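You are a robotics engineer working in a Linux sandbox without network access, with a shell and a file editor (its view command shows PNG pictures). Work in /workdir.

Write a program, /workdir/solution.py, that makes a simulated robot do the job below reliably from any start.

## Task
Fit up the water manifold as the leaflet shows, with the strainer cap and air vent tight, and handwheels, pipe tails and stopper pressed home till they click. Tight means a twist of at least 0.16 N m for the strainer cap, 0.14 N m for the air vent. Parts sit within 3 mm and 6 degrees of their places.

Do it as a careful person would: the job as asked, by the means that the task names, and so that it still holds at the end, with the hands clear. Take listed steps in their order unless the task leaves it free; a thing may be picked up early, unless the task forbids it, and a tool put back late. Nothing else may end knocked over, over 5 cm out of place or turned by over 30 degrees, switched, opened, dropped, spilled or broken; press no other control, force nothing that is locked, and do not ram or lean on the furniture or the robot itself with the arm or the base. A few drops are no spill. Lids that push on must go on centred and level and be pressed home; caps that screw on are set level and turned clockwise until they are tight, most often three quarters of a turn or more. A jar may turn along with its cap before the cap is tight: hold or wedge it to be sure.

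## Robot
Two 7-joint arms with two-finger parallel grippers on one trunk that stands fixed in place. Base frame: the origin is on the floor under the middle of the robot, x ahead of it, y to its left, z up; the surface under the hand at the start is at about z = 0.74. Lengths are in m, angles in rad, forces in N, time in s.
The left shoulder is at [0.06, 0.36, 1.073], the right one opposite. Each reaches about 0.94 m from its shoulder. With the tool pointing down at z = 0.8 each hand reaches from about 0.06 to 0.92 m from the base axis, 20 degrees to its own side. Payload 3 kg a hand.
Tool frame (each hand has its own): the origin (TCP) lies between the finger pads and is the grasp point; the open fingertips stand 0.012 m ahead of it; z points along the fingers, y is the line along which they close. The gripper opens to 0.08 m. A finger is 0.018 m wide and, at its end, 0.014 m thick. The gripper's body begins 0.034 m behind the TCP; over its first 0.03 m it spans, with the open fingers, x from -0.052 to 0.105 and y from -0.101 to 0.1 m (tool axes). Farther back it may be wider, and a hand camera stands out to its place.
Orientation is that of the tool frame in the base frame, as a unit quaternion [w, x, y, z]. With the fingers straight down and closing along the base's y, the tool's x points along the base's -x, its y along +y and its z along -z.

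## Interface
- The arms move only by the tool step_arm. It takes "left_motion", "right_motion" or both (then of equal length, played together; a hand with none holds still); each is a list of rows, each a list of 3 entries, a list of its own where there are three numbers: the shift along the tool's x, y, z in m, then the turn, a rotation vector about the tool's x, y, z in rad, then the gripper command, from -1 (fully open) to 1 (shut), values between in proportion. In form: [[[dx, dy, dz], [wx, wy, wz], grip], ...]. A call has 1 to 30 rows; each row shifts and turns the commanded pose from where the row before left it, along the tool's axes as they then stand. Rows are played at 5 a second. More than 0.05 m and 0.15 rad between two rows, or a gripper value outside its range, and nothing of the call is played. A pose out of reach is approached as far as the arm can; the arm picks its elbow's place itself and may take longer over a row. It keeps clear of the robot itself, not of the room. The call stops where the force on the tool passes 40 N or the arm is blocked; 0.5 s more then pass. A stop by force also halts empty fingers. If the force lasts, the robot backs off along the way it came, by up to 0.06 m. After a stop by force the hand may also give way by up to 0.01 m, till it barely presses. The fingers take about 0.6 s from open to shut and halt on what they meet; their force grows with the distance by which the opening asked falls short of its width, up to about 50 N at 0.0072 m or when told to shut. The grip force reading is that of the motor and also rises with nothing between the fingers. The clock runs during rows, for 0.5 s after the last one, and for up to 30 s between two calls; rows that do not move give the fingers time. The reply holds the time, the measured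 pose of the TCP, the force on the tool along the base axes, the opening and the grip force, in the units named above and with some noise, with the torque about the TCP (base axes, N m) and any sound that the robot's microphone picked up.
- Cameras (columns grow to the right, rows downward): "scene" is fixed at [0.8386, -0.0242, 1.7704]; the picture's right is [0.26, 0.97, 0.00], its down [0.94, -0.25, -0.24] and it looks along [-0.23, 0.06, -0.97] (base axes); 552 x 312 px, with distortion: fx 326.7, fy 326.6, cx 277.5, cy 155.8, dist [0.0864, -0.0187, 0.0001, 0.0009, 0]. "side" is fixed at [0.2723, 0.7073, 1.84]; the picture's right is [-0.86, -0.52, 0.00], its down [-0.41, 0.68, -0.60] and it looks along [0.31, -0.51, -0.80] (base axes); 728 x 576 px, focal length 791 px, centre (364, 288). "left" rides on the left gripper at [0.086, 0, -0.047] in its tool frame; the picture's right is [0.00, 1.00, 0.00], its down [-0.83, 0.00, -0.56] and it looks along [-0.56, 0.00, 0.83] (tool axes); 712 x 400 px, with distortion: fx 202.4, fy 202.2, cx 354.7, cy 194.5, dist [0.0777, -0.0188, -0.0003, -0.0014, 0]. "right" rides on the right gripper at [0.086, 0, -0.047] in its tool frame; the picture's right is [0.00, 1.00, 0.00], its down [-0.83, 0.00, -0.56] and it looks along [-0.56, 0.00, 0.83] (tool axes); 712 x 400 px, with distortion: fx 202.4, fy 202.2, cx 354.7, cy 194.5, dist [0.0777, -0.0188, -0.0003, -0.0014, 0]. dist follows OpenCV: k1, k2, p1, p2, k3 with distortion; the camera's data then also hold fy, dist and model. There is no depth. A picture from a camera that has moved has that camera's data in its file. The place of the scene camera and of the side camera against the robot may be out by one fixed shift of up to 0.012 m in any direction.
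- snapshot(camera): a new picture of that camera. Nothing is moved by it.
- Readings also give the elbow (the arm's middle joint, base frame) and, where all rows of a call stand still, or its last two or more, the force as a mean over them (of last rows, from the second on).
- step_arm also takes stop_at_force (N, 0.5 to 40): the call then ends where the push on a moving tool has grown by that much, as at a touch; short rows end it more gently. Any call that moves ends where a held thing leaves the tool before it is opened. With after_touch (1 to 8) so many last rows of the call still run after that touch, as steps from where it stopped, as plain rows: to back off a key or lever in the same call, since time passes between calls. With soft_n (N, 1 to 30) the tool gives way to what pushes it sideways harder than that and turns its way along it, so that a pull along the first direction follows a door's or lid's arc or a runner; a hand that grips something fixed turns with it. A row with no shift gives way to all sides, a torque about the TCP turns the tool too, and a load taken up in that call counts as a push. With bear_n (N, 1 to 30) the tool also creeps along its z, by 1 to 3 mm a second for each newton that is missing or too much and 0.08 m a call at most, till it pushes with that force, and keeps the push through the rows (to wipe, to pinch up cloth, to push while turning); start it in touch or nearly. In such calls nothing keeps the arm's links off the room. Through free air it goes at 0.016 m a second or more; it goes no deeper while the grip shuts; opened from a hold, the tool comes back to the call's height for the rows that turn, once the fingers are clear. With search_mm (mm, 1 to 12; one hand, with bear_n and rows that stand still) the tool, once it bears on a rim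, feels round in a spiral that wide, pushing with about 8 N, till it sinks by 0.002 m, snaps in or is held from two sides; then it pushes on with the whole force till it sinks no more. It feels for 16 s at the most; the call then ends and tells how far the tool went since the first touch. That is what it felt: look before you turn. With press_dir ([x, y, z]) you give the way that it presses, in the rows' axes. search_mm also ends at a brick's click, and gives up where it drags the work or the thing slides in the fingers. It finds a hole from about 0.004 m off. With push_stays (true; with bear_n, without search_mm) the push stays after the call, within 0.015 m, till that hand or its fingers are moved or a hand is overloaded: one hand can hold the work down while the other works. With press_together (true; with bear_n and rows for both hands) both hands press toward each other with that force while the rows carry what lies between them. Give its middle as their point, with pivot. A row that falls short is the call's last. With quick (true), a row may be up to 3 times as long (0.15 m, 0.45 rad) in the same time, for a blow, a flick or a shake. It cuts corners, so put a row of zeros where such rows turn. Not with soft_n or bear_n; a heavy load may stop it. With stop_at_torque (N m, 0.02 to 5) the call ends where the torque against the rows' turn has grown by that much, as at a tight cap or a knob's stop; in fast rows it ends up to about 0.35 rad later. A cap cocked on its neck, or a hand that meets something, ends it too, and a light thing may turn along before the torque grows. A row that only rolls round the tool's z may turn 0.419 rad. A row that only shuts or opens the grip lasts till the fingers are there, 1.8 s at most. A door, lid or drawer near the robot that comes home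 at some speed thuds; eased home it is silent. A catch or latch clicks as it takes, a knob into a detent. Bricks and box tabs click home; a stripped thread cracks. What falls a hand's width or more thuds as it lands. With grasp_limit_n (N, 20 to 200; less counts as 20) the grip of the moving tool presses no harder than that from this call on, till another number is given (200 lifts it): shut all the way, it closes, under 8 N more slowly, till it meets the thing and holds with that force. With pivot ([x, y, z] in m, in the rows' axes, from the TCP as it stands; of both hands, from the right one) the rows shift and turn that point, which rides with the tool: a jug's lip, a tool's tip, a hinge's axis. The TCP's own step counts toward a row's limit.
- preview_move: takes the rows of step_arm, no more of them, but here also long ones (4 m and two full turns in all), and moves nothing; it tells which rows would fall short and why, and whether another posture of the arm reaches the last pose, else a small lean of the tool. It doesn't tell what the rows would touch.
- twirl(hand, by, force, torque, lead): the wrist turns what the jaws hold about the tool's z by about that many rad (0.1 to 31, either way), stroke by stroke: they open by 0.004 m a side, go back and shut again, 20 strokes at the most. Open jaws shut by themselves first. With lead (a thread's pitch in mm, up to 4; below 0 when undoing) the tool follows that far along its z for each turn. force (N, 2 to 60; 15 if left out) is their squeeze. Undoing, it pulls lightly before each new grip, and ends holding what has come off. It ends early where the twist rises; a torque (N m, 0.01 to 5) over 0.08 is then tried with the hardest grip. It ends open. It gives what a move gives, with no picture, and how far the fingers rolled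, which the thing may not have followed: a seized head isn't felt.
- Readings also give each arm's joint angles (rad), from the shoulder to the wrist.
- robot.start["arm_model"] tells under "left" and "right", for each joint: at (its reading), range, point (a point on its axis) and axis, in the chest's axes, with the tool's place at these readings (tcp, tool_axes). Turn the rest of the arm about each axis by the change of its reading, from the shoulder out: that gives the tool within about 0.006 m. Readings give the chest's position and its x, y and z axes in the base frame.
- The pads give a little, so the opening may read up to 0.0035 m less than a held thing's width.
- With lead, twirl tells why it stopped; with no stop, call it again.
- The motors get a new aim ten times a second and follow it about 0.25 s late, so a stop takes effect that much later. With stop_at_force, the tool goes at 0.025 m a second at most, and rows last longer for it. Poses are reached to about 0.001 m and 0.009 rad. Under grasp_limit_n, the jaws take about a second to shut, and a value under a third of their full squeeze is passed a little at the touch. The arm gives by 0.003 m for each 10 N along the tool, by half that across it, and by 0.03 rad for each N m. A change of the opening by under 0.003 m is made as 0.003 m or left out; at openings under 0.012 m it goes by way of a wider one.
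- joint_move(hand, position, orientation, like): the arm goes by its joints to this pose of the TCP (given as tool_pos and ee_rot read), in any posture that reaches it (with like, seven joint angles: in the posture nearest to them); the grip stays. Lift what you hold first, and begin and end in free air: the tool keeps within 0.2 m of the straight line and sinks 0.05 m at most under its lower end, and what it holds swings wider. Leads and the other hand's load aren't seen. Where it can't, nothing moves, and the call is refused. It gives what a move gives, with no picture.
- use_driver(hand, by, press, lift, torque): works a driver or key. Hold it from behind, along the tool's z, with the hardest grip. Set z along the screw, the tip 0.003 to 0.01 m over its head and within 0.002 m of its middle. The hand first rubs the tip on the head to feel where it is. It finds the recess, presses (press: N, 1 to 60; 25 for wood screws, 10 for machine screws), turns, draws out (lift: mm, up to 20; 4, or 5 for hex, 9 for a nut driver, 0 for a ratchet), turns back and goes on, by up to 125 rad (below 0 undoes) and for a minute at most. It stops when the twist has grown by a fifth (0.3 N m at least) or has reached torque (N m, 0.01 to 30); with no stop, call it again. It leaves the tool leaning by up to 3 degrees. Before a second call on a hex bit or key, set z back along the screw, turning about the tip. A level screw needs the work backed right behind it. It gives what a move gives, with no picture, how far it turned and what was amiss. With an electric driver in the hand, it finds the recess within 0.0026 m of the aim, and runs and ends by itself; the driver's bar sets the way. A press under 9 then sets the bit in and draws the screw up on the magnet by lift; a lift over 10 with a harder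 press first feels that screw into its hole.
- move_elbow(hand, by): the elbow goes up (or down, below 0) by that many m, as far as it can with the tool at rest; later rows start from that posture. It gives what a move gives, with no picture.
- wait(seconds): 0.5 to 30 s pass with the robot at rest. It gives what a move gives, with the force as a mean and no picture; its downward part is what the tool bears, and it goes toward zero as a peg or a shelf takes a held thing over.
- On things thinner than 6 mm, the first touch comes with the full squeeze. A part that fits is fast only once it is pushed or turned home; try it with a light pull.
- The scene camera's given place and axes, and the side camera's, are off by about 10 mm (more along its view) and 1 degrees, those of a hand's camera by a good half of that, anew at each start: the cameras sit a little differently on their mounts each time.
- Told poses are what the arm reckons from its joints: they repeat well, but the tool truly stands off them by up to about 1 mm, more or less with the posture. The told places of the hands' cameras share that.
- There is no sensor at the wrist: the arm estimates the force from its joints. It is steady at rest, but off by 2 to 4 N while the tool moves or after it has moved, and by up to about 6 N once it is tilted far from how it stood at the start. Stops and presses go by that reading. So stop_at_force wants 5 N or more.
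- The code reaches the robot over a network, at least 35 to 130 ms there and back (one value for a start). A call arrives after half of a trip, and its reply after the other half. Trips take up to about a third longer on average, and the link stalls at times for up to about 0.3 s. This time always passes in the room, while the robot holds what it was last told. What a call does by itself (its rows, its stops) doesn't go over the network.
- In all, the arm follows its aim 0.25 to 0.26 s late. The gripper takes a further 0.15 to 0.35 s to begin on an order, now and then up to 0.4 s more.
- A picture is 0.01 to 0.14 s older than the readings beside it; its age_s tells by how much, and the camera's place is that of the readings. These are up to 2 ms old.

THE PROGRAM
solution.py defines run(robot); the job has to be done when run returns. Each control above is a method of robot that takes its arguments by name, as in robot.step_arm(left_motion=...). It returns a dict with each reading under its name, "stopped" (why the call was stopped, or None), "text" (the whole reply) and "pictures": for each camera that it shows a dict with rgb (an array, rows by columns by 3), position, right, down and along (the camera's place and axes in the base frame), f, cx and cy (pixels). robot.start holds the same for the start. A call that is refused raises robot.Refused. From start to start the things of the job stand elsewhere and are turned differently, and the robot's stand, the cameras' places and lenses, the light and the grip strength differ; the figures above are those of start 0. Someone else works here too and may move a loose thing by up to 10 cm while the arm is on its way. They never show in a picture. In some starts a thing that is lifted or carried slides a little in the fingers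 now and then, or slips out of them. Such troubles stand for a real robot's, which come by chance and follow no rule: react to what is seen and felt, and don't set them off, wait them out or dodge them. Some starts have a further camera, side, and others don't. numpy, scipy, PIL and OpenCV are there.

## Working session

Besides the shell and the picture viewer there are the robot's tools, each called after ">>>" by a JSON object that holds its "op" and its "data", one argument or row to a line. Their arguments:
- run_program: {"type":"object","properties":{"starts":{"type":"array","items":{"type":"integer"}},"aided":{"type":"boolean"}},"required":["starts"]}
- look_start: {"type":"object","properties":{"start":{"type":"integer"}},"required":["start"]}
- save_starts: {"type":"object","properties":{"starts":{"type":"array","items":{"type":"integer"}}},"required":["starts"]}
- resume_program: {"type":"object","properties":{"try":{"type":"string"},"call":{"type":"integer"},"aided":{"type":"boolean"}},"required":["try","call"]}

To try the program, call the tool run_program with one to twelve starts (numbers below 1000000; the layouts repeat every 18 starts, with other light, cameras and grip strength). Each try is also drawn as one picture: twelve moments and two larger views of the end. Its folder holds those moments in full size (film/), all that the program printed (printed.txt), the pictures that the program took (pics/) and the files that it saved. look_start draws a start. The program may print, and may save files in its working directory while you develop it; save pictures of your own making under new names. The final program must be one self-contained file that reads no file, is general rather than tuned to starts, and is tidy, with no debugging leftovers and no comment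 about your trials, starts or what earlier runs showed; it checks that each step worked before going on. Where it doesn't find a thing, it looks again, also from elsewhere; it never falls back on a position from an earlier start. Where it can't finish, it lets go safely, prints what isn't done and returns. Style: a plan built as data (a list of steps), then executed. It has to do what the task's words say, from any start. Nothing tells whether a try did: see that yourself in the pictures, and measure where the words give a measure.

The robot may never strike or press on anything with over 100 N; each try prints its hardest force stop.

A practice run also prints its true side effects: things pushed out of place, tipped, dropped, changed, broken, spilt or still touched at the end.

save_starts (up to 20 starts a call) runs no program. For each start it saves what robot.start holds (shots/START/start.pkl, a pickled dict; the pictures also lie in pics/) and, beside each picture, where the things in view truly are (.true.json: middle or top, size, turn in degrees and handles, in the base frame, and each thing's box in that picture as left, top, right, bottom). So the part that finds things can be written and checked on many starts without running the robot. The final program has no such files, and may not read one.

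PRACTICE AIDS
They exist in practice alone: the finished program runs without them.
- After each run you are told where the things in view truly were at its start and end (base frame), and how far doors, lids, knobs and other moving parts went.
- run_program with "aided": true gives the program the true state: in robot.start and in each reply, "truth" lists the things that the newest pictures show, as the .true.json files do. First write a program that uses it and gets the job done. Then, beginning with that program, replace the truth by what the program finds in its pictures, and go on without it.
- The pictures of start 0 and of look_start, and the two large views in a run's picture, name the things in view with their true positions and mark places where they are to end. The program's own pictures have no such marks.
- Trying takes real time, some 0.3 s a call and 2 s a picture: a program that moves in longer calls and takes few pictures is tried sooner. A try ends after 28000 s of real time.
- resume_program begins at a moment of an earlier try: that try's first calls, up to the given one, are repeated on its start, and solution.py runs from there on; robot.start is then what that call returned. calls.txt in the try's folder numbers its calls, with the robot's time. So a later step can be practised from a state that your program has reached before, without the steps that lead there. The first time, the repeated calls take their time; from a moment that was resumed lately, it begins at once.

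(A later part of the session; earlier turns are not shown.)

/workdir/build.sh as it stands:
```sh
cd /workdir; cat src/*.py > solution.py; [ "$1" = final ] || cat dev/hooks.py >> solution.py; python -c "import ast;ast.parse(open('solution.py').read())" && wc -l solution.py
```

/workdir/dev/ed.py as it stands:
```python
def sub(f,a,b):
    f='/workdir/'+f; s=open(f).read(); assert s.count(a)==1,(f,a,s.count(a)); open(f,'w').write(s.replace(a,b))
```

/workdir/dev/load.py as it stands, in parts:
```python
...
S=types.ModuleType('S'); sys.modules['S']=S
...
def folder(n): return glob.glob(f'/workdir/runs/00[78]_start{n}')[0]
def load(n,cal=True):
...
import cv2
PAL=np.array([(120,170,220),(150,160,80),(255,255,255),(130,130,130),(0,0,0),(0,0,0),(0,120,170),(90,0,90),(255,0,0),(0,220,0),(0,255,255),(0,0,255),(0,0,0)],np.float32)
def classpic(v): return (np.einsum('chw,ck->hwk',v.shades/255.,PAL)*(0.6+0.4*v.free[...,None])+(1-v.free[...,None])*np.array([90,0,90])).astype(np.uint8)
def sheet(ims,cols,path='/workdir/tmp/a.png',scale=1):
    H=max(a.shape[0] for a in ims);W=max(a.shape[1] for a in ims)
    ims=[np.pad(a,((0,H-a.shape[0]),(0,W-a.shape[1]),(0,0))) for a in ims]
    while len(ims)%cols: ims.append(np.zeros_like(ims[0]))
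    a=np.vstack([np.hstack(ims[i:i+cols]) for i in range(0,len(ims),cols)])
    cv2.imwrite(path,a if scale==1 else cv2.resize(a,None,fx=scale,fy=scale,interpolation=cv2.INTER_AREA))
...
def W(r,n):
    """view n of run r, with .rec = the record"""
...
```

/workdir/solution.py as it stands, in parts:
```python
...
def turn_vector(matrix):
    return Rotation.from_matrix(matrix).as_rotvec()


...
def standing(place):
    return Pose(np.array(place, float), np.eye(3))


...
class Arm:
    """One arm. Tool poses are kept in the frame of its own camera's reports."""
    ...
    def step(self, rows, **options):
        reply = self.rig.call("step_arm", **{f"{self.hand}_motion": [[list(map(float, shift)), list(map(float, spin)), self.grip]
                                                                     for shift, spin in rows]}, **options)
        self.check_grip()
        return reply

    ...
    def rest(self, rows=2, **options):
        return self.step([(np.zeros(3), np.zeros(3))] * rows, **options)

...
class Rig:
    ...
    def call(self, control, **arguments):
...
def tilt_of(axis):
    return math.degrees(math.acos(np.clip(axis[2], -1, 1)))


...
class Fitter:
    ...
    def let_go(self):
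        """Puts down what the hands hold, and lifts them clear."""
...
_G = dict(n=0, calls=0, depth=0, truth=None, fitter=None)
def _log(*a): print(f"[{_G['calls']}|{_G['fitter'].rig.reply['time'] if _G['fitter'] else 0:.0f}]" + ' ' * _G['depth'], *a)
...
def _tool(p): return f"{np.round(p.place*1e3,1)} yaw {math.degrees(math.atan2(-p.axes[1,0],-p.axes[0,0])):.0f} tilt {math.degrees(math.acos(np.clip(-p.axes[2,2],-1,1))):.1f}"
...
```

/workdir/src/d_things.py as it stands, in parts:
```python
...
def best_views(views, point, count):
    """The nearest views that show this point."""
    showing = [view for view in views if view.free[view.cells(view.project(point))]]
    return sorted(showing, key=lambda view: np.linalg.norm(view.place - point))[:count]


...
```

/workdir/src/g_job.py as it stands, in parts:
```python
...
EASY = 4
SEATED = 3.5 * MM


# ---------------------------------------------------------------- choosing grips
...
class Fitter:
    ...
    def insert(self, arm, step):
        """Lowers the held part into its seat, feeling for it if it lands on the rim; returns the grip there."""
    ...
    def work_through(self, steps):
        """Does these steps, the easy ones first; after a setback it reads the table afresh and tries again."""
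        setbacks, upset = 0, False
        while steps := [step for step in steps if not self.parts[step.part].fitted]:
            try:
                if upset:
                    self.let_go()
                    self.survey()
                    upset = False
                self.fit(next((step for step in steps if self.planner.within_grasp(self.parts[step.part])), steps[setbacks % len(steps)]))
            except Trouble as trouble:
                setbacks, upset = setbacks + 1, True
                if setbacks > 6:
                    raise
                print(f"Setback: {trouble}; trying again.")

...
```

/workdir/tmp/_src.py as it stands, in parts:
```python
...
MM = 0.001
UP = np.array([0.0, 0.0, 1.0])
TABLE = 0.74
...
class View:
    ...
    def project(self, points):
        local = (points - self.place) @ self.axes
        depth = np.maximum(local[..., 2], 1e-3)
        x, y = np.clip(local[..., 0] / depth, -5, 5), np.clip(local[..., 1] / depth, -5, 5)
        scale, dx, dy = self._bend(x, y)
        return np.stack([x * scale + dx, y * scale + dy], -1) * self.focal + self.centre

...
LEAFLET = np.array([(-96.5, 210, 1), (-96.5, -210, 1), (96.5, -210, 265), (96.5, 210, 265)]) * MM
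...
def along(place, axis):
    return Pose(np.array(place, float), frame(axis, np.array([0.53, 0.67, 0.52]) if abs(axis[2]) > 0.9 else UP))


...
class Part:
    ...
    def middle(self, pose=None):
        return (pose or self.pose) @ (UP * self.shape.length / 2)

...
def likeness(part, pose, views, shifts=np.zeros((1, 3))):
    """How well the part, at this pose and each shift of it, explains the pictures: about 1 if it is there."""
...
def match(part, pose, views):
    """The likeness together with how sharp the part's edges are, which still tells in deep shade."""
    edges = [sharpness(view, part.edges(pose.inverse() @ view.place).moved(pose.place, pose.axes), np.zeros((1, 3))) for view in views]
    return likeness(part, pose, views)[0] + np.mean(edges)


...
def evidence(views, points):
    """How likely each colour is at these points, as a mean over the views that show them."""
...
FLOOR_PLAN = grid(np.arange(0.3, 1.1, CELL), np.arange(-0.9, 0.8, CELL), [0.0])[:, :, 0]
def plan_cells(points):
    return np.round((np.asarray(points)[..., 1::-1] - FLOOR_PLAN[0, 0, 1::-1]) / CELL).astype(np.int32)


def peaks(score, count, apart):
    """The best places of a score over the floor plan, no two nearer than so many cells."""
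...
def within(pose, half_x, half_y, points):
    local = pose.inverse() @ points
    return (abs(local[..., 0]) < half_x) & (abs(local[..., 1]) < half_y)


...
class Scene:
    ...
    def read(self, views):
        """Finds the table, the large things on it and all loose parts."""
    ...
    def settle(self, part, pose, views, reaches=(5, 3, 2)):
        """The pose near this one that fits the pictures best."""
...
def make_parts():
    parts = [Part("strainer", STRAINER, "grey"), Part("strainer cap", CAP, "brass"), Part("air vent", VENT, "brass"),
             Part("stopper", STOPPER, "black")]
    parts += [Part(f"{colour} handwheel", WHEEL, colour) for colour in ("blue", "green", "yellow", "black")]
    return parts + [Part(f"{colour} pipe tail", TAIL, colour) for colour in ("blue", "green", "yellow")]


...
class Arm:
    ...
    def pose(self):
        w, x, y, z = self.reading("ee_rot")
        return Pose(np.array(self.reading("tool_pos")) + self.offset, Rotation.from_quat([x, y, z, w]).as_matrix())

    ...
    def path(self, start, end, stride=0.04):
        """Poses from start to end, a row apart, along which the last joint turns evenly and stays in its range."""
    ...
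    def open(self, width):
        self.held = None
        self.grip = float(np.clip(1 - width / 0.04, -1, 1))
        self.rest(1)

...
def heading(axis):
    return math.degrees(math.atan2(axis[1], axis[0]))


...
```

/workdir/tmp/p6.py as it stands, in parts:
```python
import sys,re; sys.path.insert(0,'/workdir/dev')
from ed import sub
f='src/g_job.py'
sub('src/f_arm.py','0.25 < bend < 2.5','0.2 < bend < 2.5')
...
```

```bash
cd /workdir; sed -n 85,196p src/d_things.py; sed -n 60,80p dev/load.py; cd dev; cat > t84.py <<'E'
from load import *
from S import *
vs=[W('25s84',n) for n in range(17,41)]
c=np.array([0.704,0.008,0.751])
ims=[]
for v in best_views(vs,c,8):
    uv=v.project(c); print(v.n,v.hand,np.linalg.norm(v.place-c).round(3),uv.round())
    a=cv2.getRectSubPix(v.rgb[...,::-1].copy(),(91,91),tuple(map(float,uv))); b=cv2.getRectSubPix(classpic(v),(91,91),tuple(map(float,uv)))
    ims+= [cv2.resize(np.hstack([a,b]),None,fx=2.5,fy=2.5,interpolation=cv2.INTER_CUBIC)]
sheet(ims,3)
E
python t84.py
```

```text
@dataclass(eq=False)
class Part:
    """A loose part. Its pose has the origin in the middle of its foot and z along its axis.

    unsure: its ends look alike and it has lain on its side, so it may be the wrong way up.
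    """
    name: str
    shape: Turned
    colour: str
    pose: Pose = None
    fitted: bool = False
    unsure: bool = False

    def probes(self, eye):
        return self.shape.silhouette(eye, self.colour) + self.shape.markings(eye)

    def edges(self, eye):
        return self.shape.silhouette(eye, self.colour) + self.shape.creases(eye)

    def middle(self, pose=None):
        return (pose or self.pose) @ (UP * self.shape.length / 2)

    def upended(self, pose):
        return pose @ Pose(UP * self.shape.length, np.diag([1.0, -1.0, -1.0]))


def likeness(part, pose, views, shifts=np.zeros((1, 3))):
    """How well the part, at this pose and each shift of it, explains the pictures: about 1 if it is there."""
    outline, marks = np.zeros((2, 2, len(shifts)))
    for view in views:
        eye = pose.inverse() @ view.place
        weight = (0.2 / max(np.linalg.norm(eye), 0.15)) ** 2
        outline += weight * agreement(view, part.shape.silhouette(eye, part.colour).moved(pose.place, pose.axes), shifts)
        marks += weight * agreement(view, part.shape.markings(eye).moved(pose.place, pose.axes), shifts)
    return outline[0] / (outline[1] + 4) + 0.2 * (2 * marks[0] - marks[1]) / (marks[1] + 4)


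def match(part, pose, views):
    """The likeness together with how sharp the part's edges are, which still tells in deep shade."""
    edges = [sharpness(view, part.edges(pose.inverse() @ view.place).moved(pose.place, pose.axes), np.zeros((1, 3))) for view in views]
    return likeness(part, pose, views)[0] + np.mean(edges)


def slid_hold(part, hold, view):
    """How the part sits in the fingers of the view's own hand, if that clearly differs from this hold; else None."""
    tool, options = Pose(view.tool_place, view.tool_axes), []
    shifts = grid(np.arange(-6, 7) * MM, [0.0], np.arange(-6, 30) * MM).reshape(-1, 3)
    downhill = unit(-UP @ tool.axes * [1, 0, 1])
    unlikely = 14 * np.linalg.norm(shifts - 0.8 * np.maximum(shifts @ downhill, 0)[:, None] * downhill, axis=1)
    for lean in np.radians(np.arange(-20, 21, 2)):
        leaning = Pose(np.zeros(3), turn([0, lean, 0])) @ hold
        pose, moves = tool @ leaning, shifts @ tool.axes.T
        eye = pose.inverse() @ view.place
        edges, outline = (probes.moved(pose.place, pose.axes) for probes in (part.edges(eye), part.shape.silhouette(eye, part.colour)))
        flanks = abs(edges.normals @ tool.axes[:, 1]) > 0.9
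        found, sought = agreement(view, outline[abs(outline.normals @ tool.axes[:, 1]) < 0.9], moves)
        score = 0.35 * sharpness(view, edges[flanks], moves) + 0.65 * sharpness(view, edges[~flanks], moves)
        score += 0.15 * found / (sought + 10) - unlikely - 0.25 * abs(lean)
        score += 0.04 * (abs(lean) < 0.01) * (abs(shifts).max(1) < 1.5 * MM)
        options.append((score.max(), abs(lean), shifts[score.argmax()], leaning))
    _, lean, shift, leaning = max(options, key=lambda option: option[0])
    return leaning.shifted(shift) if lean > 0.01 or abs(shift).max() > 1.5 * MM else None


def rise_in_seat(part, seat, sunk, views):
    """How far the part stands above its seat, into which it sinks by so much; None if it is not seen there."""
    rises, scores = np.arange(0, sunk, 2 * MM)[:, None] * UP, 0
    for view in views:
        eye = seat.inverse() @ view.place
        outline, edges = (probes[probes.points[:, 2] > sunk + 4 * MM].moved(seat.place, seat.axes) for probes in (part.probes(eye), part.edges(eye)))
        found, sought = agreement(view, outline, rises)
        scores = scores + found / (sought + 4) + sharpness(view, edges[abs(edges.normals[:, 2]) > 0.15], rises) - 5 * rises[:, 2]
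    seen = Pose(*refine(views, part.probes, seat.place + rises[scores.argmax()], seat.axes, freedom((0.5, 0.5, 4), (1, 1, 0))))
    return (seen.place - seat.place)[2] if likeness(part, seen, views)[0] > 0.15 else None


def best_views(views, point, count):
    """The nearest views that show this point."""
    showing = [view for view in views if view.free[view.cells(view.project(point))]]
    return sorted(showing, key=lambda view: np.linalg.norm(view.place - point))[:count]


def evidence(views, points):
    """How likely each colour is at these points, as a mean over the views that show them."""
    total, count = np.zeros((len(COLOURS),) + points.shape[:-1], np.float32), np.full(points.shape[:-1], 0.02, np.float32)
    for view in views:
        cells = view.cells(view.project(points))
        weight = view.free[cells] * (0.25 / np.maximum(np.linalg.norm(points - view.place, axis=-1), 0.25)) ** 3
        total += view.shades[(slice(None),) + cells] * (weight / 255)
        count += weight
    return dict(zip(COLOURS, total / count))


CELL = 4 * MM
FLOOR_PLAN = grid(np.arange(0.3, 1.1, CELL), np.arange(-0.9, 0.8, CELL), [0.0])[:, :, 0]


def plan_cells(points):
    return np.round((np.asarray(points)[..., 1::-1] - FLOOR_PLAN[0, 0, 1::-1]) / CELL).astype(np.int32)


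def peaks(score, count, apart):
    """The best places of a score over the floor plan, no two nearer than so many cells."""
    score, found = score.copy(), []
    for _ in range(count):
        _, best, _, (column, row) = cv2.minMaxLoc(score)
        found.append((best, FLOOR_PLAN[row, column]))
        cv2.circle(score, (column, row), apart, -9, -1)
    return found


    sc=S.Scene(S.make_parts())
    if v.rec['manifold']: sc.manifold=S.Pose(*v.rec['manifold'])
    for p in sc.parts:
        if p.name in v.rec['parts']: p.pose=S.Pose(*v.rec['parts'][p.name])
    return sc
def part_named(name): return next(p for p in S.make_parts() if p.name==name)
def crop(v,point,half=48,k=4,cls=False):
    c=v.project(np.array(point)); im=classpic(v) if cls else v.rgb[...,::-1].copy()
    im=cv2.getRectSubPix(im,(2*half+1,2*half+1),tuple(map(float,np.round(c)))); im=cv2.resize(im,None,fx=k,fy=k,interpolation=cv2.INTER_CUBIC)
    cv2.putText(im,str(getattr(v,'n','')),(3,14),0,0.5,(0,0,255),1); return im
def bgr(v):
    im=v.rgb[...,::-1].copy(); cv2.putText(im,str(getattr(v,'n','')),(3,14),0,0.5,(0,0,255),1); return im
def truth_of(v,name): return [t for t in v.rec['truth'] or [] if t['name']==name]
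def skins(v):
    m=S.Pose(*v.rec['manifold']); out=[m@S.MANIFOLD_SKIN]+[S.Pose(*q)@part_named(k).shape.skin for k,q in v.rec['parts'].items()]
    if v.rec['held']: name,pl,ax=v.rec['held']; out.append(S.Pose(v.tool_place,v.tool_axes)@S.Pose(pl,ax)@part_named(name).shape.skin)
    return np.vstack(out)
21 left 0.287 [311. 160.]
28 right 0.291 [404. 161.]
23 left 0.32 [43.  2.]
40 right 0.327 [391. 233.]
35 left 0.329 [321. 237.]
34 left 0.35 [410. 226.]
39 right 0.363 [286. 231.]
22 left 0.376 [368. 314.]
```

View /workdir/tmp/a.png

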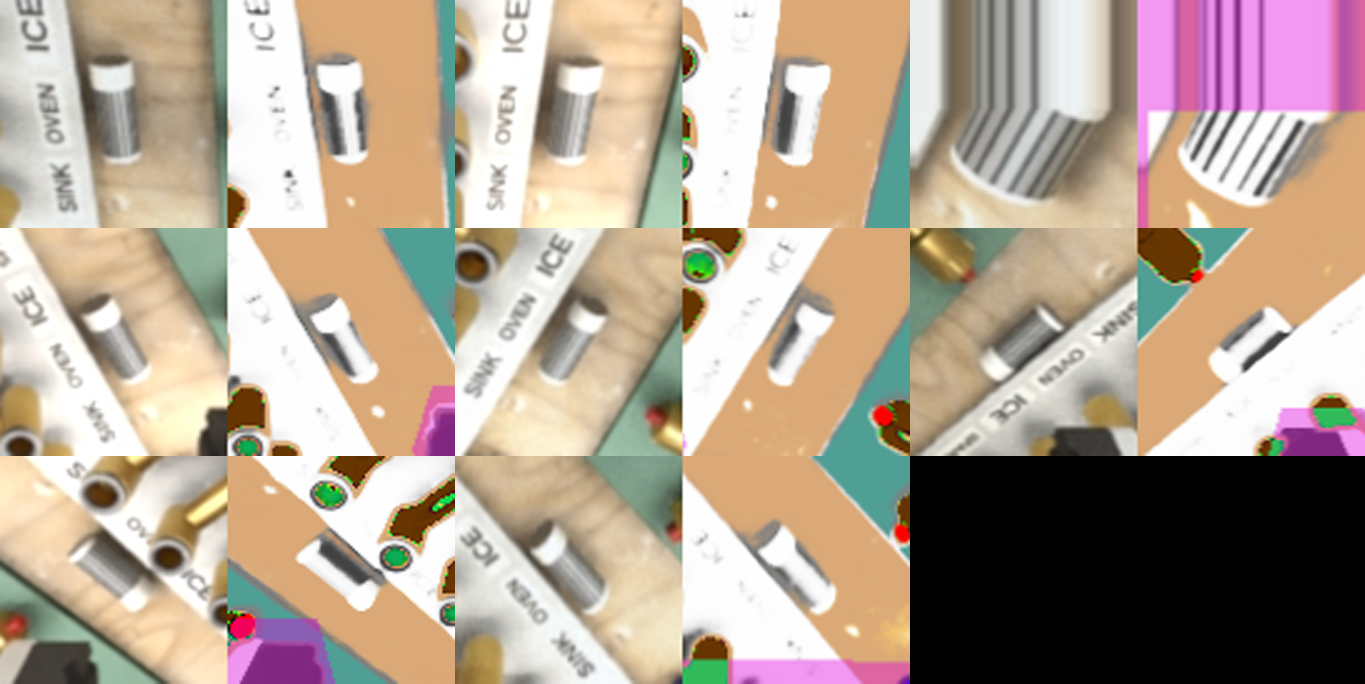

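```bash
cd /workdir; sed -n 1,152p src/b_view.py; cd dev; cat > t84.py <<'E'
from load import *
from S import *
vs=[W('25s84',n) for n in range(17,41)]
c=np.array([0.704,0.008,0.751])
sc=Scene(make_parts()); sc.read(vs[14:]+vs[:14]); p=sc.parts[0]; print(p.pose)
layers = [evidence(vs, FLOOR_PLAN + (TABLE + h) * UP) for h in (0.014, 0.026, 0.058)]
area=(sc.table>0)& ~within(sc.leaflet, -LEAFLET[0, 0], LEAFLET[0, 1], FLOOR_PLAN)
for name,s in (('grey0',layers[0]['grey']),('wg',layers[2]['white']*layers[1]['grey'])):
    b=cv2.GaussianBlur(s*area,(0,0),1.3); print(name,[(round(a,2),(q[:2]*1e3).round().tolist()) for a,q in peaks(b,8,6)], 'at truth',b[tuple(plan_cells(c)[::-1])])
near=best_views(vs,c,5)
for sgn in (1,-1):
    ax=np.array([sgn,0,0.]); pose=sc.settle(p,along(c-ax*0.028,ax),near); print(sgn,p.middle(pose),likeness(p,pose,near),match(p,pose,near))
sheet([cv2.resize(np.uint8(np.dstack([layers[0][k]*255]*3))[20:170,120:330],None,fx=3,fy=3) for k in ('grey','white')],2)
E
python t84.py
```

```text
# ---------------------------------------------------------------- pictures

# Each colour is a few clusters: share, then middle and spread of
# (log red/green, log blue/green, log green) once the table's wood looks like WOOD.
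WOOD = np.array([210.0, 180.0, 160.0], np.float32)
COLOURS = {
    "wood": [(0.45, 0.18, -0.16, 5.18, 0.025, 0.035, 0.13), (0.5, 0.14, -0.10, 5.24, 0.02, 0.03, 0.12),
             (0.1, 0.18, -0.17, 4.75, 0.04, 0.05, 0.25)],
    "board": [(0.1, -0.19, -0.10, 4.55, 0.04, 0.035, 0.25), (0.9, -0.17, -0.08, 4.99, 0.035, 0.035, 0.17)],
    "white": [(0.2, 0.04, 0.0, 5.05, 0.035, 0.05, 0.13), (0.8, 0.04, 0.03, 5.38, 0.025, 0.035, 0.15)],
    "grey": [(0.1, -0.17, -0.11, 4.09, 0.05, 0.04, 0.18), (0.45, -0.11, -0.07, 4.37, 0.05, 0.035, 0.17)],
    "dun": [(0.08, 0.125, -0.10, 4.53, 0.035, 0.035, 0.13)],
    "black": [(0.3, -0.12, -0.06, 3.5, 0.07, 0.07, 0.26), (0.15, 0.01, 0.0, 3.7, 0.06, 0.05, 0.3),
              (0.6, 0.04, 0.04, 4.35, 0.04, 0.04, 0.27)],
    "brass": [(0.2, 0.0, -0.61, 4.37, 0.06, 0.10, 0.2), (0.08, 0.34, -0.79, 4.41, 0.05, 0.13, 0.21),
              (0.2, 0.27, -0.57, 4.74, 0.04, 0.07, 0.2), (0.38, 0.22, -0.48, 5.08, 0.04, 0.05, 0.21),
              (0.14, 0.09, -0.29, 5.46, 0.04, 0.12, 0.12)],
    "bore": [(0.3, 0.45, -0.8, 3.4, 0.12, 0.3, 0.3)],
    "blue": [(0.6, -0.48, 0.56, 4.29, 0.12, 0.08, 0.35), (0.4, -0.26, 0.44, 4.4, 0.09, 0.08, 0.4)],
    "green": [(0.5, -0.76, -0.60, 4.5, 0.11, 0.07, 0.35), (0.5, -0.57, -0.46, 4.85, 0.10, 0.07, 0.3)],
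    "yellow": [(0.6, 0.29, -1.39, 4.8, 0.05, 0.18, 0.28), (0.3, 0.26, -1.04, 4.96, 0.04, 0.12, 0.3),
               (0.15, 0.17, -0.75, 5.35, 0.05, 0.14, 0.16)],
    "red": [(0.6, 0.71, -0.54, 4.31, 0.12, 0.17, 0.46), (0.3, 0.8, -0.05, 3.9, 0.2, 0.1, 0.35)],
    "neutral": [],
}
# Edges, shade and highlights of the first colour pass for the second, which then counts this much.
KIN = {("yellow", "brass"): 0.75, ("yellow", "bore"): 0.7, ("brass", "yellow"): 0.3, ("black", "grey"): 0.55, ("grey", "black"): 0.5,
       ("grey", "dun"): 1.0, ("neutral", "white"): 1.0, ("neutral", "black"): 1.0, ("neutral", "grey"): 1.0}
SHADE = {name: index for index, name in enumerate(COLOURS)}


class Camera:
    """What is learnt about a hand camera: how it sits on the hand and how it tints."""

    def __init__(self):
        self.told_place = np.array([0.086, 0.0, -0.047])
        self.told_axes = frame(np.array([-0.562, 0, 0.827]), np.array([0, 1.0, 0]))
        self.mount = np.zeros(6)
        self.tint = np.ones(3, np.float32)
        self.exposure = 1.0


class View:
    """One picture of a hand camera, with the pose and opening of that hand."""

    def __init__(self, picture, camera, opening):
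        self.camera, self.opening = camera, opening
        self.rgb = np.asarray(picture["rgb"])
        self.focal = np.array([picture["f"], picture.get("fy", picture["f"])])
        self.centre = np.array([picture["cx"], picture["cy"]])
        self.dist = picture.get("dist", [0.0] * 5)
        self.told_place = np.array(picture["position"], float)
        u, _, vt = np.linalg.svd(np.array([picture["right"], picture["down"], picture["along"]]).T)
        self.told_axes = u @ vt
        self.nearest = np.full(self.rgb.shape[:2], np.inf, np.float32)
        self.remount()

    def remount(self):
        self.place = self.told_place + self.told_axes @ self.camera.mount[:3]
        self.axes = self.told_axes @ turn(self.camera.mount[3:])
        self.tool_axes = self.told_axes @ self.camera.told_axes.T
        self.tool_place = self.told_place - self.tool_axes @ self.camera.told_place

    def _bend(self, x, y):
        k1, k2, p1, p2 = self.dist[:4]
        r2 = np.minimum(x * x + y * y, 4.2)
        return 1 + k1 * r2 + k2 * r2 * r2, 2 * p1 * x * y + p2 * (r2 + 2 * x * x), p1 * (r2 + 2 * y * y) + 2 * p2 * x * y

    def project(self, points):
        local = (points - self.place) @ self.axes
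        depth = np.maximum(local[..., 2], 1e-3)
        x, y = np.clip(local[..., 0] / depth, -5, 5), np.clip(local[..., 1] / depth, -5, 5)
        scale, dx, dy = self._bend(x, y)
        return np.stack([x * scale + dx, y * scale + dy], -1) * self.focal + self.centre

    def rays(self, pixels):
        """Directions in the camera's axes."""
        bent = (pixels - self.centre) / self.focal
        x, y = bent[..., 0], bent[..., 1]
        for _ in range(12):
            scale, dx, dy = self._bend(x, y)
            x, y = (bent[..., 0] - dx) / scale, (bent[..., 1] - dy) / scale
        return np.stack([x, y, np.ones_like(x)], -1)

    def table_colours(self):
        """The colours seen in the direction of the table."""
        spots = grid(np.arange(0.45, 0.85, 0.005), np.arange(-0.5, 0.5, 0.005), [TABLE])
        pixels = self.project(spots.reshape(-1, 3))
        return self.rgb[self.cells(pixels[self.free[self.cells(pixels)] > 0])].astype(np.float32)

    @cached_property
    def free(self):
        """1 where the picture shows the room and not the hand itself."""
        mask = np.zeros(self.rgb.shape[:2], np.uint8)
        mask[2:-2, 2:-2] = 1
        hidden = finger_boxes(self.opening) + [((-0.02, y, -0.05), (0.022, y + 0.03, -0.032)) for y in np.arange(-0.12, 0.1, 0.03)]
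        for low, high in hidden:
            corners = grid(*zip(np.subtract(low, 0.7 * MM), np.add(high, 0.7 * MM))).reshape(-1, 3)
            pixels = self.project(self.tool_place + corners @ self.tool_axes.T)
            cv2.fillConvexPoly(mask, cv2.convexHull(np.round(pixels).astype(np.int32)), 0)
        return mask

    @cached_property
    def shades(self):
        """For each pixel, how likely each colour is, from 0 to 255."""
        seen = self.table_colours()
        wood = seen[wood_like(seen / self.camera.tint)]
        if len(wood) > 600:
            self.camera.exposure = float(np.median(wood[:, 1]) / WOOD[1])
        smooth = cv2.GaussianBlur(self.rgb, (0, 0), 0.6).astype(np.float32)
        red, green, blue = cv2.split(np.log(smooth / (self.camera.tint * self.camera.exposure) + 8))
        warmth, coolness = red - green, blue - green
        burnt = smooth[..., 0] > 250
        likely = np.zeros((len(COLOURS),) + green.shape, np.float32)
        for name, clusters in COLOURS.items():
            for share, *numbers in clusters:
                traits = np.where(burnt, np.maximum(warmth, numbers[0]), warmth), coolness, green
                apart = 1 + sum(((t - m) / s) ** 2 for t, m, s in zip(traits, numbers[:3], numbers[3:])) / 6
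                likely[SHADE[name]] += share / math.prod(numbers[3:]) / (np.square(np.square(apart)) * np.sqrt(apart))
        likely *= 255 / (likely.sum(0) + 1e-3)
        shades = likely.copy()
        for (name, kin), share in KIN.items():
            shades[SHADE[name]] += share * likely[SHADE[kin]]
        return shades.astype(np.uint8)

    @cached_property
    def slopes(self):
        """How fast the colour changes from column to column, and from row to row."""
        smooth = np.log(cv2.GaussianBlur(self.rgb.astype(np.float32), (0, 0), 0.8) + 20)
        return cv2.Sobel(smooth, -1, 1, 0) / 8, cv2.Sobel(smooth, -1, 0, 1) / 8

    def screen(self, skin):
        """Notes how near the things with these points on their skins stand, since they hide what is behind them."""
        self.nearest[:] = np.inf
        distance = np.linalg.norm(skin - self.place, axis=1)
        ahead = np.flatnonzero((skin - self.place) @ self.axes[:, 2] > 0.4 * distance)
        ahead = ahead[np.argsort(-distance[ahead])]
        for pixel, far in zip(np.round(self.project(skin[ahead])).astype(int).tolist(), distance[ahead].tolist()):
            cv2.circle(self.nearest, pixel, int(2.5 + 0.55 / far), far, -1)

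    def shows(self, points):
        cells = self.cells(self.project(points))
        return (self.free[cells] > 0) & (np.linalg.norm(points - self.place, axis=-1) < self.nearest[cells] + 0.012)

    def cells(self, pixels):
        """Row and column indices of these pixels; those outside fall on the picture's masked border."""
        whole = (pixels + 0.5).astype(np.int32)
        return np.clip(whole[..., 1], 0, self.rgb.shape[0] - 1), np.clip(whole[..., 0], 0, self.rgb.shape[1] - 1)


None
grey0 [(0.67, [976.0, -840.0]), (0.57, [952.0, -836.0]), (0.54, [640.0, -472.0]), (0.5, [644.0, 140.0]), (0.48, [664.0, -476.0]), (0.48, [620.0, -636.0]), (0.45, [1076.0, -456.0]), (0.43, [708.0, -424.0])] at truth 0.17457713
wg [(0.17, [700.0, 0.0]), (0.16, [300.0, -792.0]), (0.16, [668.0, 0.0]), (0.15, [812.0, -844.0]), (0.14, [1064.0, 416.0]), (0.14, [1072.0, -136.0]), (0.14, [1060.0, 464.0]), (0.13, [812.0, -816.0])] at truth 0.078153886
1 [0.701 0.007 0.755] [0.378] 0.5536672359008681
-1 [0.709 0.01  0.752] [0.275] 0.4525836463801656
```

View /workdir/tmp/a.png

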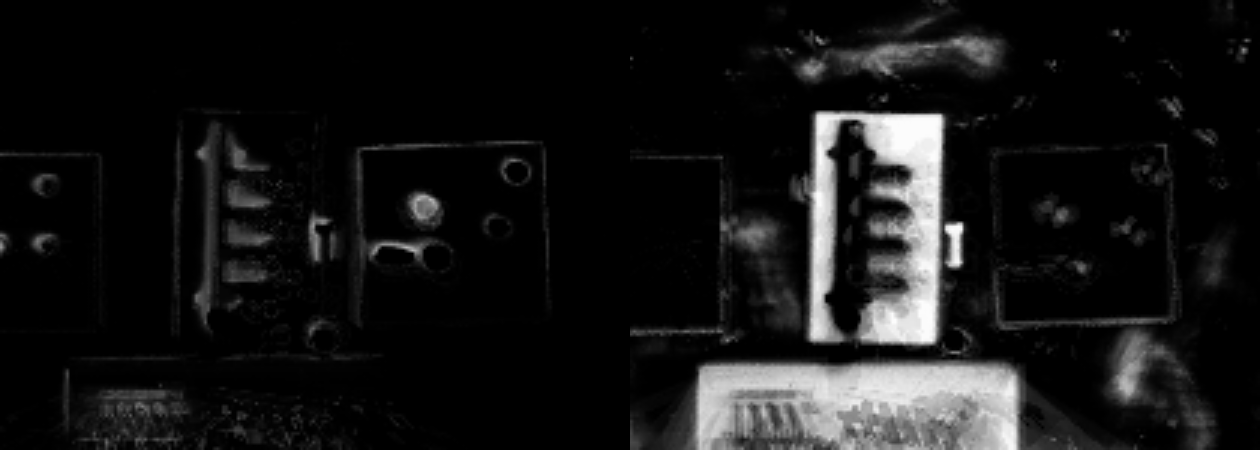

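```bash
cd /workdir; grep -n '"white"\|"neutral"\|"grey"' src/*.py | cut -c1-170; ls dev/*.py | tr '\n' ' '; sed -n 220,262p src/d_things.py
```

```text
src/b_view.py:12:    "white": [(0.2, 0.04, 0.0, 5.05, 0.035, 0.05, 0.13), (0.8, 0.04, 0.03, 5.38, 0.025, 0.035, 0.15)],
src/b_view.py:13:    "grey": [(0.1, -0.17, -0.11, 4.09, 0.05, 0.04, 0.18), (0.45, -0.11, -0.07, 4.37, 0.05, 0.035, 0.17)],
src/b_view.py:26:    "neutral": [],
src/b_view.py:29:KIN = {("yellow", "brass"): 0.75, ("yellow", "bore"): 0.7, ("brass", "yellow"): 0.3, ("black", "grey"): 0.55, ("grey", "black"): 0.5,
src/b_view.py:30:       ("grey", "dun"): 1.0, ("neutral", "white"): 1.0, ("neutral", "black"): 1.0, ("neutral", "grey"): 1.0}
src/c_shapes.py:121:        probes = sum((ring_probes(height * UP, radius, "white", eye) for height, radius in self.rims), NO_PROBES)
src/d_things.py:6:               marks=[(27.3, 7, "white")], rims=[(0, 10.6), (0, 4.2), (13.5, 15.3), (27.3, 13), (27.3, 7)], lying=(22,), grip=23, give=2.5)
src/d_things.py:10:STRAINER = Turned([(0, 10, 43, 10, "grey"), (43, 10.5, 56, 10.5, "white")], rims=[(0, 10), (4.7, 10), (43.5, 10.5), (56, 10.5)], grip=57, give=20)
src/d_things.py:50:    probes = outline_probes(PLATE, "neutral", eye)
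src/d_things.py:53:            probes += ring_probes(outlet, 11.5 * MM, "neutral", eye) + ring_probes(outlet, 7.8 * MM, "neutral", eye, outward=-1)
src/d_things.py:230:    edge = outline_probes(PLATE, "neutral", pose.inverse() @ view.place)
src/d_things.py:243:              (low["white"] + low["brass"] + low["black"], *slab(0.155, 0.085, 0.012))]
src/d_things.py:267:    layers = [(seen["white"] * (FLOOR_PLAN[..., 0] > 0.6), points, inside / inside.sum()), (seen["wood"], points, ~inside / np.sum(~inside))]
src/d_things.py:269:    return Pose(*refine(views, lambda eye: outline_probes(LEAFLET, "white", eye), pose.place, pose.axes, freedom((10, 10, 0), (0, 0, 3))))
src/e_scene.py:112:            scores = [layers[2]["white"] * layers[1]["grey"], layers[0]["grey"]]
src/e_scene.py:149:    parts = [Part("strainer", STRAINER, "grey"), Part("strainer cap", CAP, "brass"), Part("air vent", VENT, "brass"),
dev/base.py dev/bench_confirm.py dev/bench_hold.py dev/bench_mm.py dev/bench_seat.py dev/cal0.py dev/dry.py dev/e1.py dev/e2.py dev/e3.py dev/e4.py dev/e5.py dev/e6.py dev/e7.py dev/ed.py dev/geo0.py dev/geo1.py dev/geo2.py dev/holdpics.py dev/holds.py dev/hooks.py dev/lay.py dev/load.py dev/map.py dev/mont.py dev/moved.py dev/pk.py dev/presses.py dev/t17.py dev/t84.py dev/t_big.py dev/t_cal.py dev/t_col.py dev/t_gmm.py dev/t_hold.py dev/t_mm.py dev/t_mount.py dev/t_parts.py dev/t_rim.py dev/x.py     return points, np.where(inside, 1 / inside.sum(), -0.7 / (~inside).sum())


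def fit_score(views, probes_from, pose):
    total = sum(agreement(view, probes_from(pose.inverse() @ view.place).moved(pose.place, pose.axes), np.zeros((1, 3)))[:, 0] for view in views)
    return total[0] / (total[1] + 10)


def manifold_fits(view, pose):
    """Whether the view bears this pose out, on every side of the plate that it shows."""
    edge = outline_probes(PLATE, "neutral", pose.inverse() @ view.place)
    sides = [edge[sign * edge.points[:, k] > PLATE[0, k] - MM].moved(pose.place, pose.axes) for k in (0, 1) for sign in (1, -1)]
    found, sought = np.hstack([agreement(view, side, np.zeros((1, 3))) for side in sides])
    return fit_score([view], manifold_probes, pose) > 0.44 and min((found + 3) / (sought + 5)) > 0.3


def find_manifold(views):
    metal = MANIFOLD_SKIN[abs(MANIFOLD_SKIN[:, 2] - 44 * MM) < 4 * MM]
    gaps = grid(np.array([-92, -44, 4, 52, 100]) * MM, np.arange(-40, 10, 5) * MM, [0.0]).reshape(-1, 3)
    gaps = np.vstack([gaps, grid(np.arange(-100, 140, 5) * MM, [68 * MM], [0.0]).reshape(-1, 3)])
    weights = np.r_[np.full(len(metal), 1 / len(metal)), np.full(len(gaps), -0.7 / len(gaps))]
    high, low = evidence(views, FLOOR_PLAN + (TABLE + 0.04) * UP), evidence(views, FLOOR_PLAN + BOARD_TOP * UP)
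    layers = [(high["brass"] + high["bore"], np.vstack([metal, gaps]), weights),
              (low["white"] + low["brass"] + low["black"], *slab(0.155, 0.085, 0.012))]
    _, pose = search_plan(layers, np.radians(np.arange(0, 360, 3)))
    return Pose(*refine(best_views(views, pose.place, 8), manifold_probes, pose.place, pose.axes,
                        freedom((10, 10, 0.5), (0, 0, 5)), reaches=(8, 5, 3, 2)))


def find_boards(views):
    green = evidence(views, FLOOR_PLAN + BOARD_TOP * UP)["board"]
    corners = np.array([(1, 1, 0), (-1, 1, 0), (-1, -1, 0), (1, -1, 0)]) * BOARD_SIDE / 2 + (BOARD_TOP - TABLE - 2 * MM) * UP
    boards = []
    for _ in range(2):
        score, pose = search_plan([(green, *slab(BOARD_SIDE / 2, BOARD_SIDE / 2, 0.012))], np.radians(np.arange(-45, 45, 3)))
        if score > 0.35:
            boards.append(Pose(*refine(best_views(views, pose.place, 6), lambda eye: outline_probes(corners, "board", eye),
                                       pose.place, pose.axes, freedom((10, 10, 0), (0, 0, 5)))))
            cv2.fillConvexPoly(green, plan_cells(pose @ corners), 0)
    return boards


def find_leaflet(views):
```

```bash
cd /workdir; cat > /tmp/e.py <<'E'
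import sys; sys.path.insert(0,'/workdir/dev')
from ed import sub
sub('src/b_view.py','''    "white": [(0.2, 0.04, 0.0, 5.05, 0.035, 0.05, 0.13), (0.8, 0.04, 0.03, 5.38, 0.025, 0.035, 0.15)],
''','''    "white": [(0.8, 0.04, 0.03, 5.38, 0.025, 0.035, 0.15)],
    "pale": [(0.2, 0.04, 0.0, 5.05, 0.035, 0.05, 0.13)],
''')
sub('src/b_view.py','''       ("grey", "dun"): 1.0, ("neutral", "white"): 1.0, ("neutral", "black"): 1.0, ("neutral", "grey"): 1.0}''',
'''       ("grey", "dun"): 1.0, ("grey", "pale"): 0.9, ("white", "pale"): 1.0,
       ("neutral", "white"): 1.0, ("neutral", "pale"): 1.0, ("neutral", "black"): 1.0, ("neutral", "grey"): 1.0}''')
sub('src/e_scene.py','''            scores = [layers[2]["white"] * layers[1]["grey"], layers[0]["grey"]]''',
'''            collar = cv2.dilate(cv2.GaussianBlur(layers[0]["white"], (0, 0), 1), np.ones((13, 13), np.uint8))
            scores = [layers[2]["white"] * layers[1]["grey"], layers[0]["grey"] * collar, layers[0]["grey"]]''')
sub('src/g_job.py','if setbacks > 6:','if setbacks > SETBACKS:')
sub('src/g_job.py','SEATED = 3.5 * MM\n','SEATED = 3.5 * MM\nSETBACKS = 6\n')
sub('dev/load.py','(255,255,255),(130,130,130)','(255,255,255),(0,0,0),(130,130,130)')
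sub('dev/t84.py',"('wg',","('gc',layers[0]['grey']*cv2.dilate(cv2.GaussianBlur(layers[0]['white'], (0, 0), 1), np.ones((13, 13), np.uint8))),('wg',")
E
python /tmp/e.py; cd dev; python t84.py; cat t_parts.py
```

```text
None
grey0 [(0.67, [976.0, -840.0]), (0.61, [1076.0, 436.0]), (0.6, [1076.0, 392.0]), (0.58, [952.0, -836.0]), (0.57, [468.0, -840.0]), (0.56, [1076.0, 468.0]), (0.54, [640.0, -472.0]), (0.52, [648.0, 148.0])] at truth 0.4347881
gc [(0.46, [704.0, 0.0]), (0.43, [592.0, -84.0]), (0.43, [468.0, -840.0]), (0.43, [428.0, -840.0]), (0.42, [680.0, -4.0]), (0.42, [1076.0, 392.0]), (0.42, [1076.0, 424.0]), (0.38, [376.0, -840.0])] at truth 0.4046225
wg [(0.41, [1064.0, 420.0]), (0.32, [580.0, -816.0]), (0.31, [1060.0, 396.0]), (0.31, [376.0, -824.0]), (0.31, [344.0, -824.0]), (0.3, [300.0, -792.0]), (0.3, [1072.0, 444.0]), (0.3, [1076.0, -208.0])] at truth 0.17346436
1 [0.701 0.009 0.757] [0.352] 0.5615502022621409
-1 [0.709 0.01  0.752] [0.398] 0.5761308785638852
from load import *
for n in map(int,sys.argv[1:]):
    cams,vs,T=load(n); sur=[v for v in vs if 'sur' in v.name]; t=time.time()
    sc=S.Scene(S.make_parts()); keep={}
    f0=sc.find; sc.find=lambda *a: keep.update(o=f0(*a))
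    sc.read(sur); out=[]; worst=0; low=(9,); gap=(9,)
    for p in sc.parts:
        o=sorted([(s,q) for s,pp,q in keep['o'] if pp is p],key=lambda e:-e[0])
        if p.pose is None: out.append(f'{p.name} MISSING {[round(float(s),2) for s,q in o[:3]]}'); continue
        tr,e,tilt=nearest_truth(p,T); s=[s for s,q in o if q is p.pose][0]
        alt=max([s for s,q in o if np.linalg.norm(p.middle(q)-p.middle())>0.008 or q.axis@p.pose.axis<0.9]+[0])
        worst=max(worst,np.linalg.norm(e)); low=min(low,(round(float(s),2),p.name)); gap=min(gap,(round(float(s-alt),2),p.name))
        if np.linalg.norm(e)>3 or abs(tilt-tr['tilt'])>4: out.append(f'{p.name} e{e.round(1)} tilt {tilt:.0f}/{tr["tilt"]} s{s:.2f}/{alt:.2f}')
    print(n,f'{time.time()-t:.0f}s worst {worst:.1f} low',low,'gap',gap,len(sc.cloth),out,flush=True)
    del sc.find; pickle.dump(sc,open(folder(n)+'/scene.pkl','wb'))
```

```bash
cd /workdir/dev; python - <<'E'
from load import *
import json
for n in (23,26,31,29):
    T=pickle.load(open(folder(n)+'/truth.pkl','rb'))
    t=[t for t in T if t['name']=='air vent'][0]; print(t)
    sc=pickle.load(open(folder(n)+'/scene.pkl','rb')); print(sc.parts[2].pose.axis, S.heading(sc.parts[2].pose.axis))
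E
```

```text
{'name': 'air vent', 'centre': [0.802, 0.139, 0.756], 'size': [0.028, 0.028, 0.056], 'yaw': -18.0, 'tilt': 96, 'foot_top_z': [0.739, 0.772]}
[ 0.952 -0.287 -0.108] -16.800019009828347
{'name': 'air vent', 'centre': [0.606, 0.29, 0.756], 'size': [0.028, 0.028, 0.056], 'yaw': 127.0, 'tilt': 96, 'foot_top_z': [0.739, 0.772]}
[-0.541  0.834 -0.112] 122.95417730301072
{'name': 'air vent', 'centre': [0.806, 0.304, 0.754], 'size': [0.028, 0.028, 0.056], 'yaw': 91.0, 'tilt': 90, 'foot_top_z': [0.74, 0.768]}
[ 0.004 -1.     0.024] -89.7804052689712
{'name': 'air vent', 'centre': [0.869, 0.144, 0.754], 'size': [0.028, 0.028, 0.056], 'yaw': 121.0, 'tilt': 90, 'foot_top_z': [0.737, 0.77]}
[ 0.859  0.511 -0.024] 30.760420033852444
```

```bash
cd /workdir; cat > dev/drop.py <<'E'


# ======== drop test (practice only): lets each part fall once or twice while it is carried
SETBACKS = 40
_D = dict(left={}, fails={}, rng=None, last=None)
_play = Arm.play
def _p(self, poses, **options):
    part, rng = self.held, _D['rng']
    if part and not options and len(poses) > 4 and _D['left'].get(part.name, 0) > 0 and rng.random() < 0.7:
        _D['left'][part.name] -= 1
        rows = [((b.place - a.place) @ a.axes, turn_vector(a.axes.T @ b.axes)) for a, b in zip([self.pose] + poses, poses)]
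        k = int(rng.integers(0, min(len(rows) - 2, 26)))
        wide = 1 - (self.width + 0.01) / 0.04
        self.rig.call('step_arm', **{f'{self.hand}_motion': [[a.tolist(), b.tolist(), 1.0 if i < k else wide] for i, (a, b) in enumerate(rows[:k + 4])]})
        self.rig.call('wait', seconds=1)
        _log('DROP', part.name, _tool(self.pose))
        _D['last'] = part
        self.rest(1)
    return _play(self, poses, **options)
Arm.play = _p
_survey = Fitter.survey
def _s(self, views=None):
    _D['seen'] = []
    n = _G['n']
    _survey(self, views)
    part = _D['last']
    if part:
        T = []
        for k in range(n, _G['n']):
            T += [t for t in _pk.load(open(f'w{k:03d}.pkl', 'rb'))['truth'] or []]
        kind = 'handwheel' if 'wheel' in part.name else 'pipe tail' if 'tail' in part.name else 'blanking stopper' if 'stopper' in part.name else part.name
        others = [q.middle() for q in self.scene.parts if q is not part and q.pose]
        T = [t for t in T if t['name'] == kind and all(np.linalg.norm(c - t['centre']) > 0.008 for c in others)]
        t = T[-1] if T else None
        _log('AFTERDROP', part.name, f'w{n}-{_G["n"]}', 'truth', t and (t['centre'], t['tilt']), 'found', part.pose and (np.round(part.middle(), 3).tolist(), round(tilt_of(part.pose.axis))))
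        _D['last'] = None
        if part.pose is None: _D['fails'][part.name] = 9
Fitter.survey = _s
_fit = Fitter.fit
def _f(self, step):
    part = self.parts[step.part]
    if _D['rng'] is None:
        _D['rng'] = np.random.default_rng(int(abs(self.arms[1].first_posture[0]) * 1e5))
        _D['left'] = {'strainer': 2, 'strainer cap': 1, 'air vent': 1, 'stopper': 1}
        for group in (('blue handwheel', 'green handwheel', 'yellow handwheel', 'black handwheel'), ('blue pipe tail', 'green pipe tail', 'yellow pipe tail')):
            for name in _D['rng'].permutation(group)[:2]: _D['left'][str(name)] = 1
    try: _fit(self, step)
    except Trouble as e:
        if _D['last'] is None: _D['fails'][part.name] = _D['fails'].get(part.name, 0) + 1
        if _D['fails'].get(part.name, 0) < 3: raise
        print('GIVEUP', part.name, e)
        self.let_go()
        part.pose, part.fitted = part.pose or standing(np.zeros(3)), True
Fitter.fit = _f
_run2 = run
def run(robot):
    import io, contextlib
    with contextlib.redirect_stdout(io.StringIO()): _run2(robot)
    print('\n'.join(l.rstrip()[:100] for l in open('log.txt') if l.startswith(('GIVEUP', 'Stopping', 'Traceback'))))
E
bash build.sh; cat dev/drop.py >> solution.py
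```

```text
1928 solution.py
```

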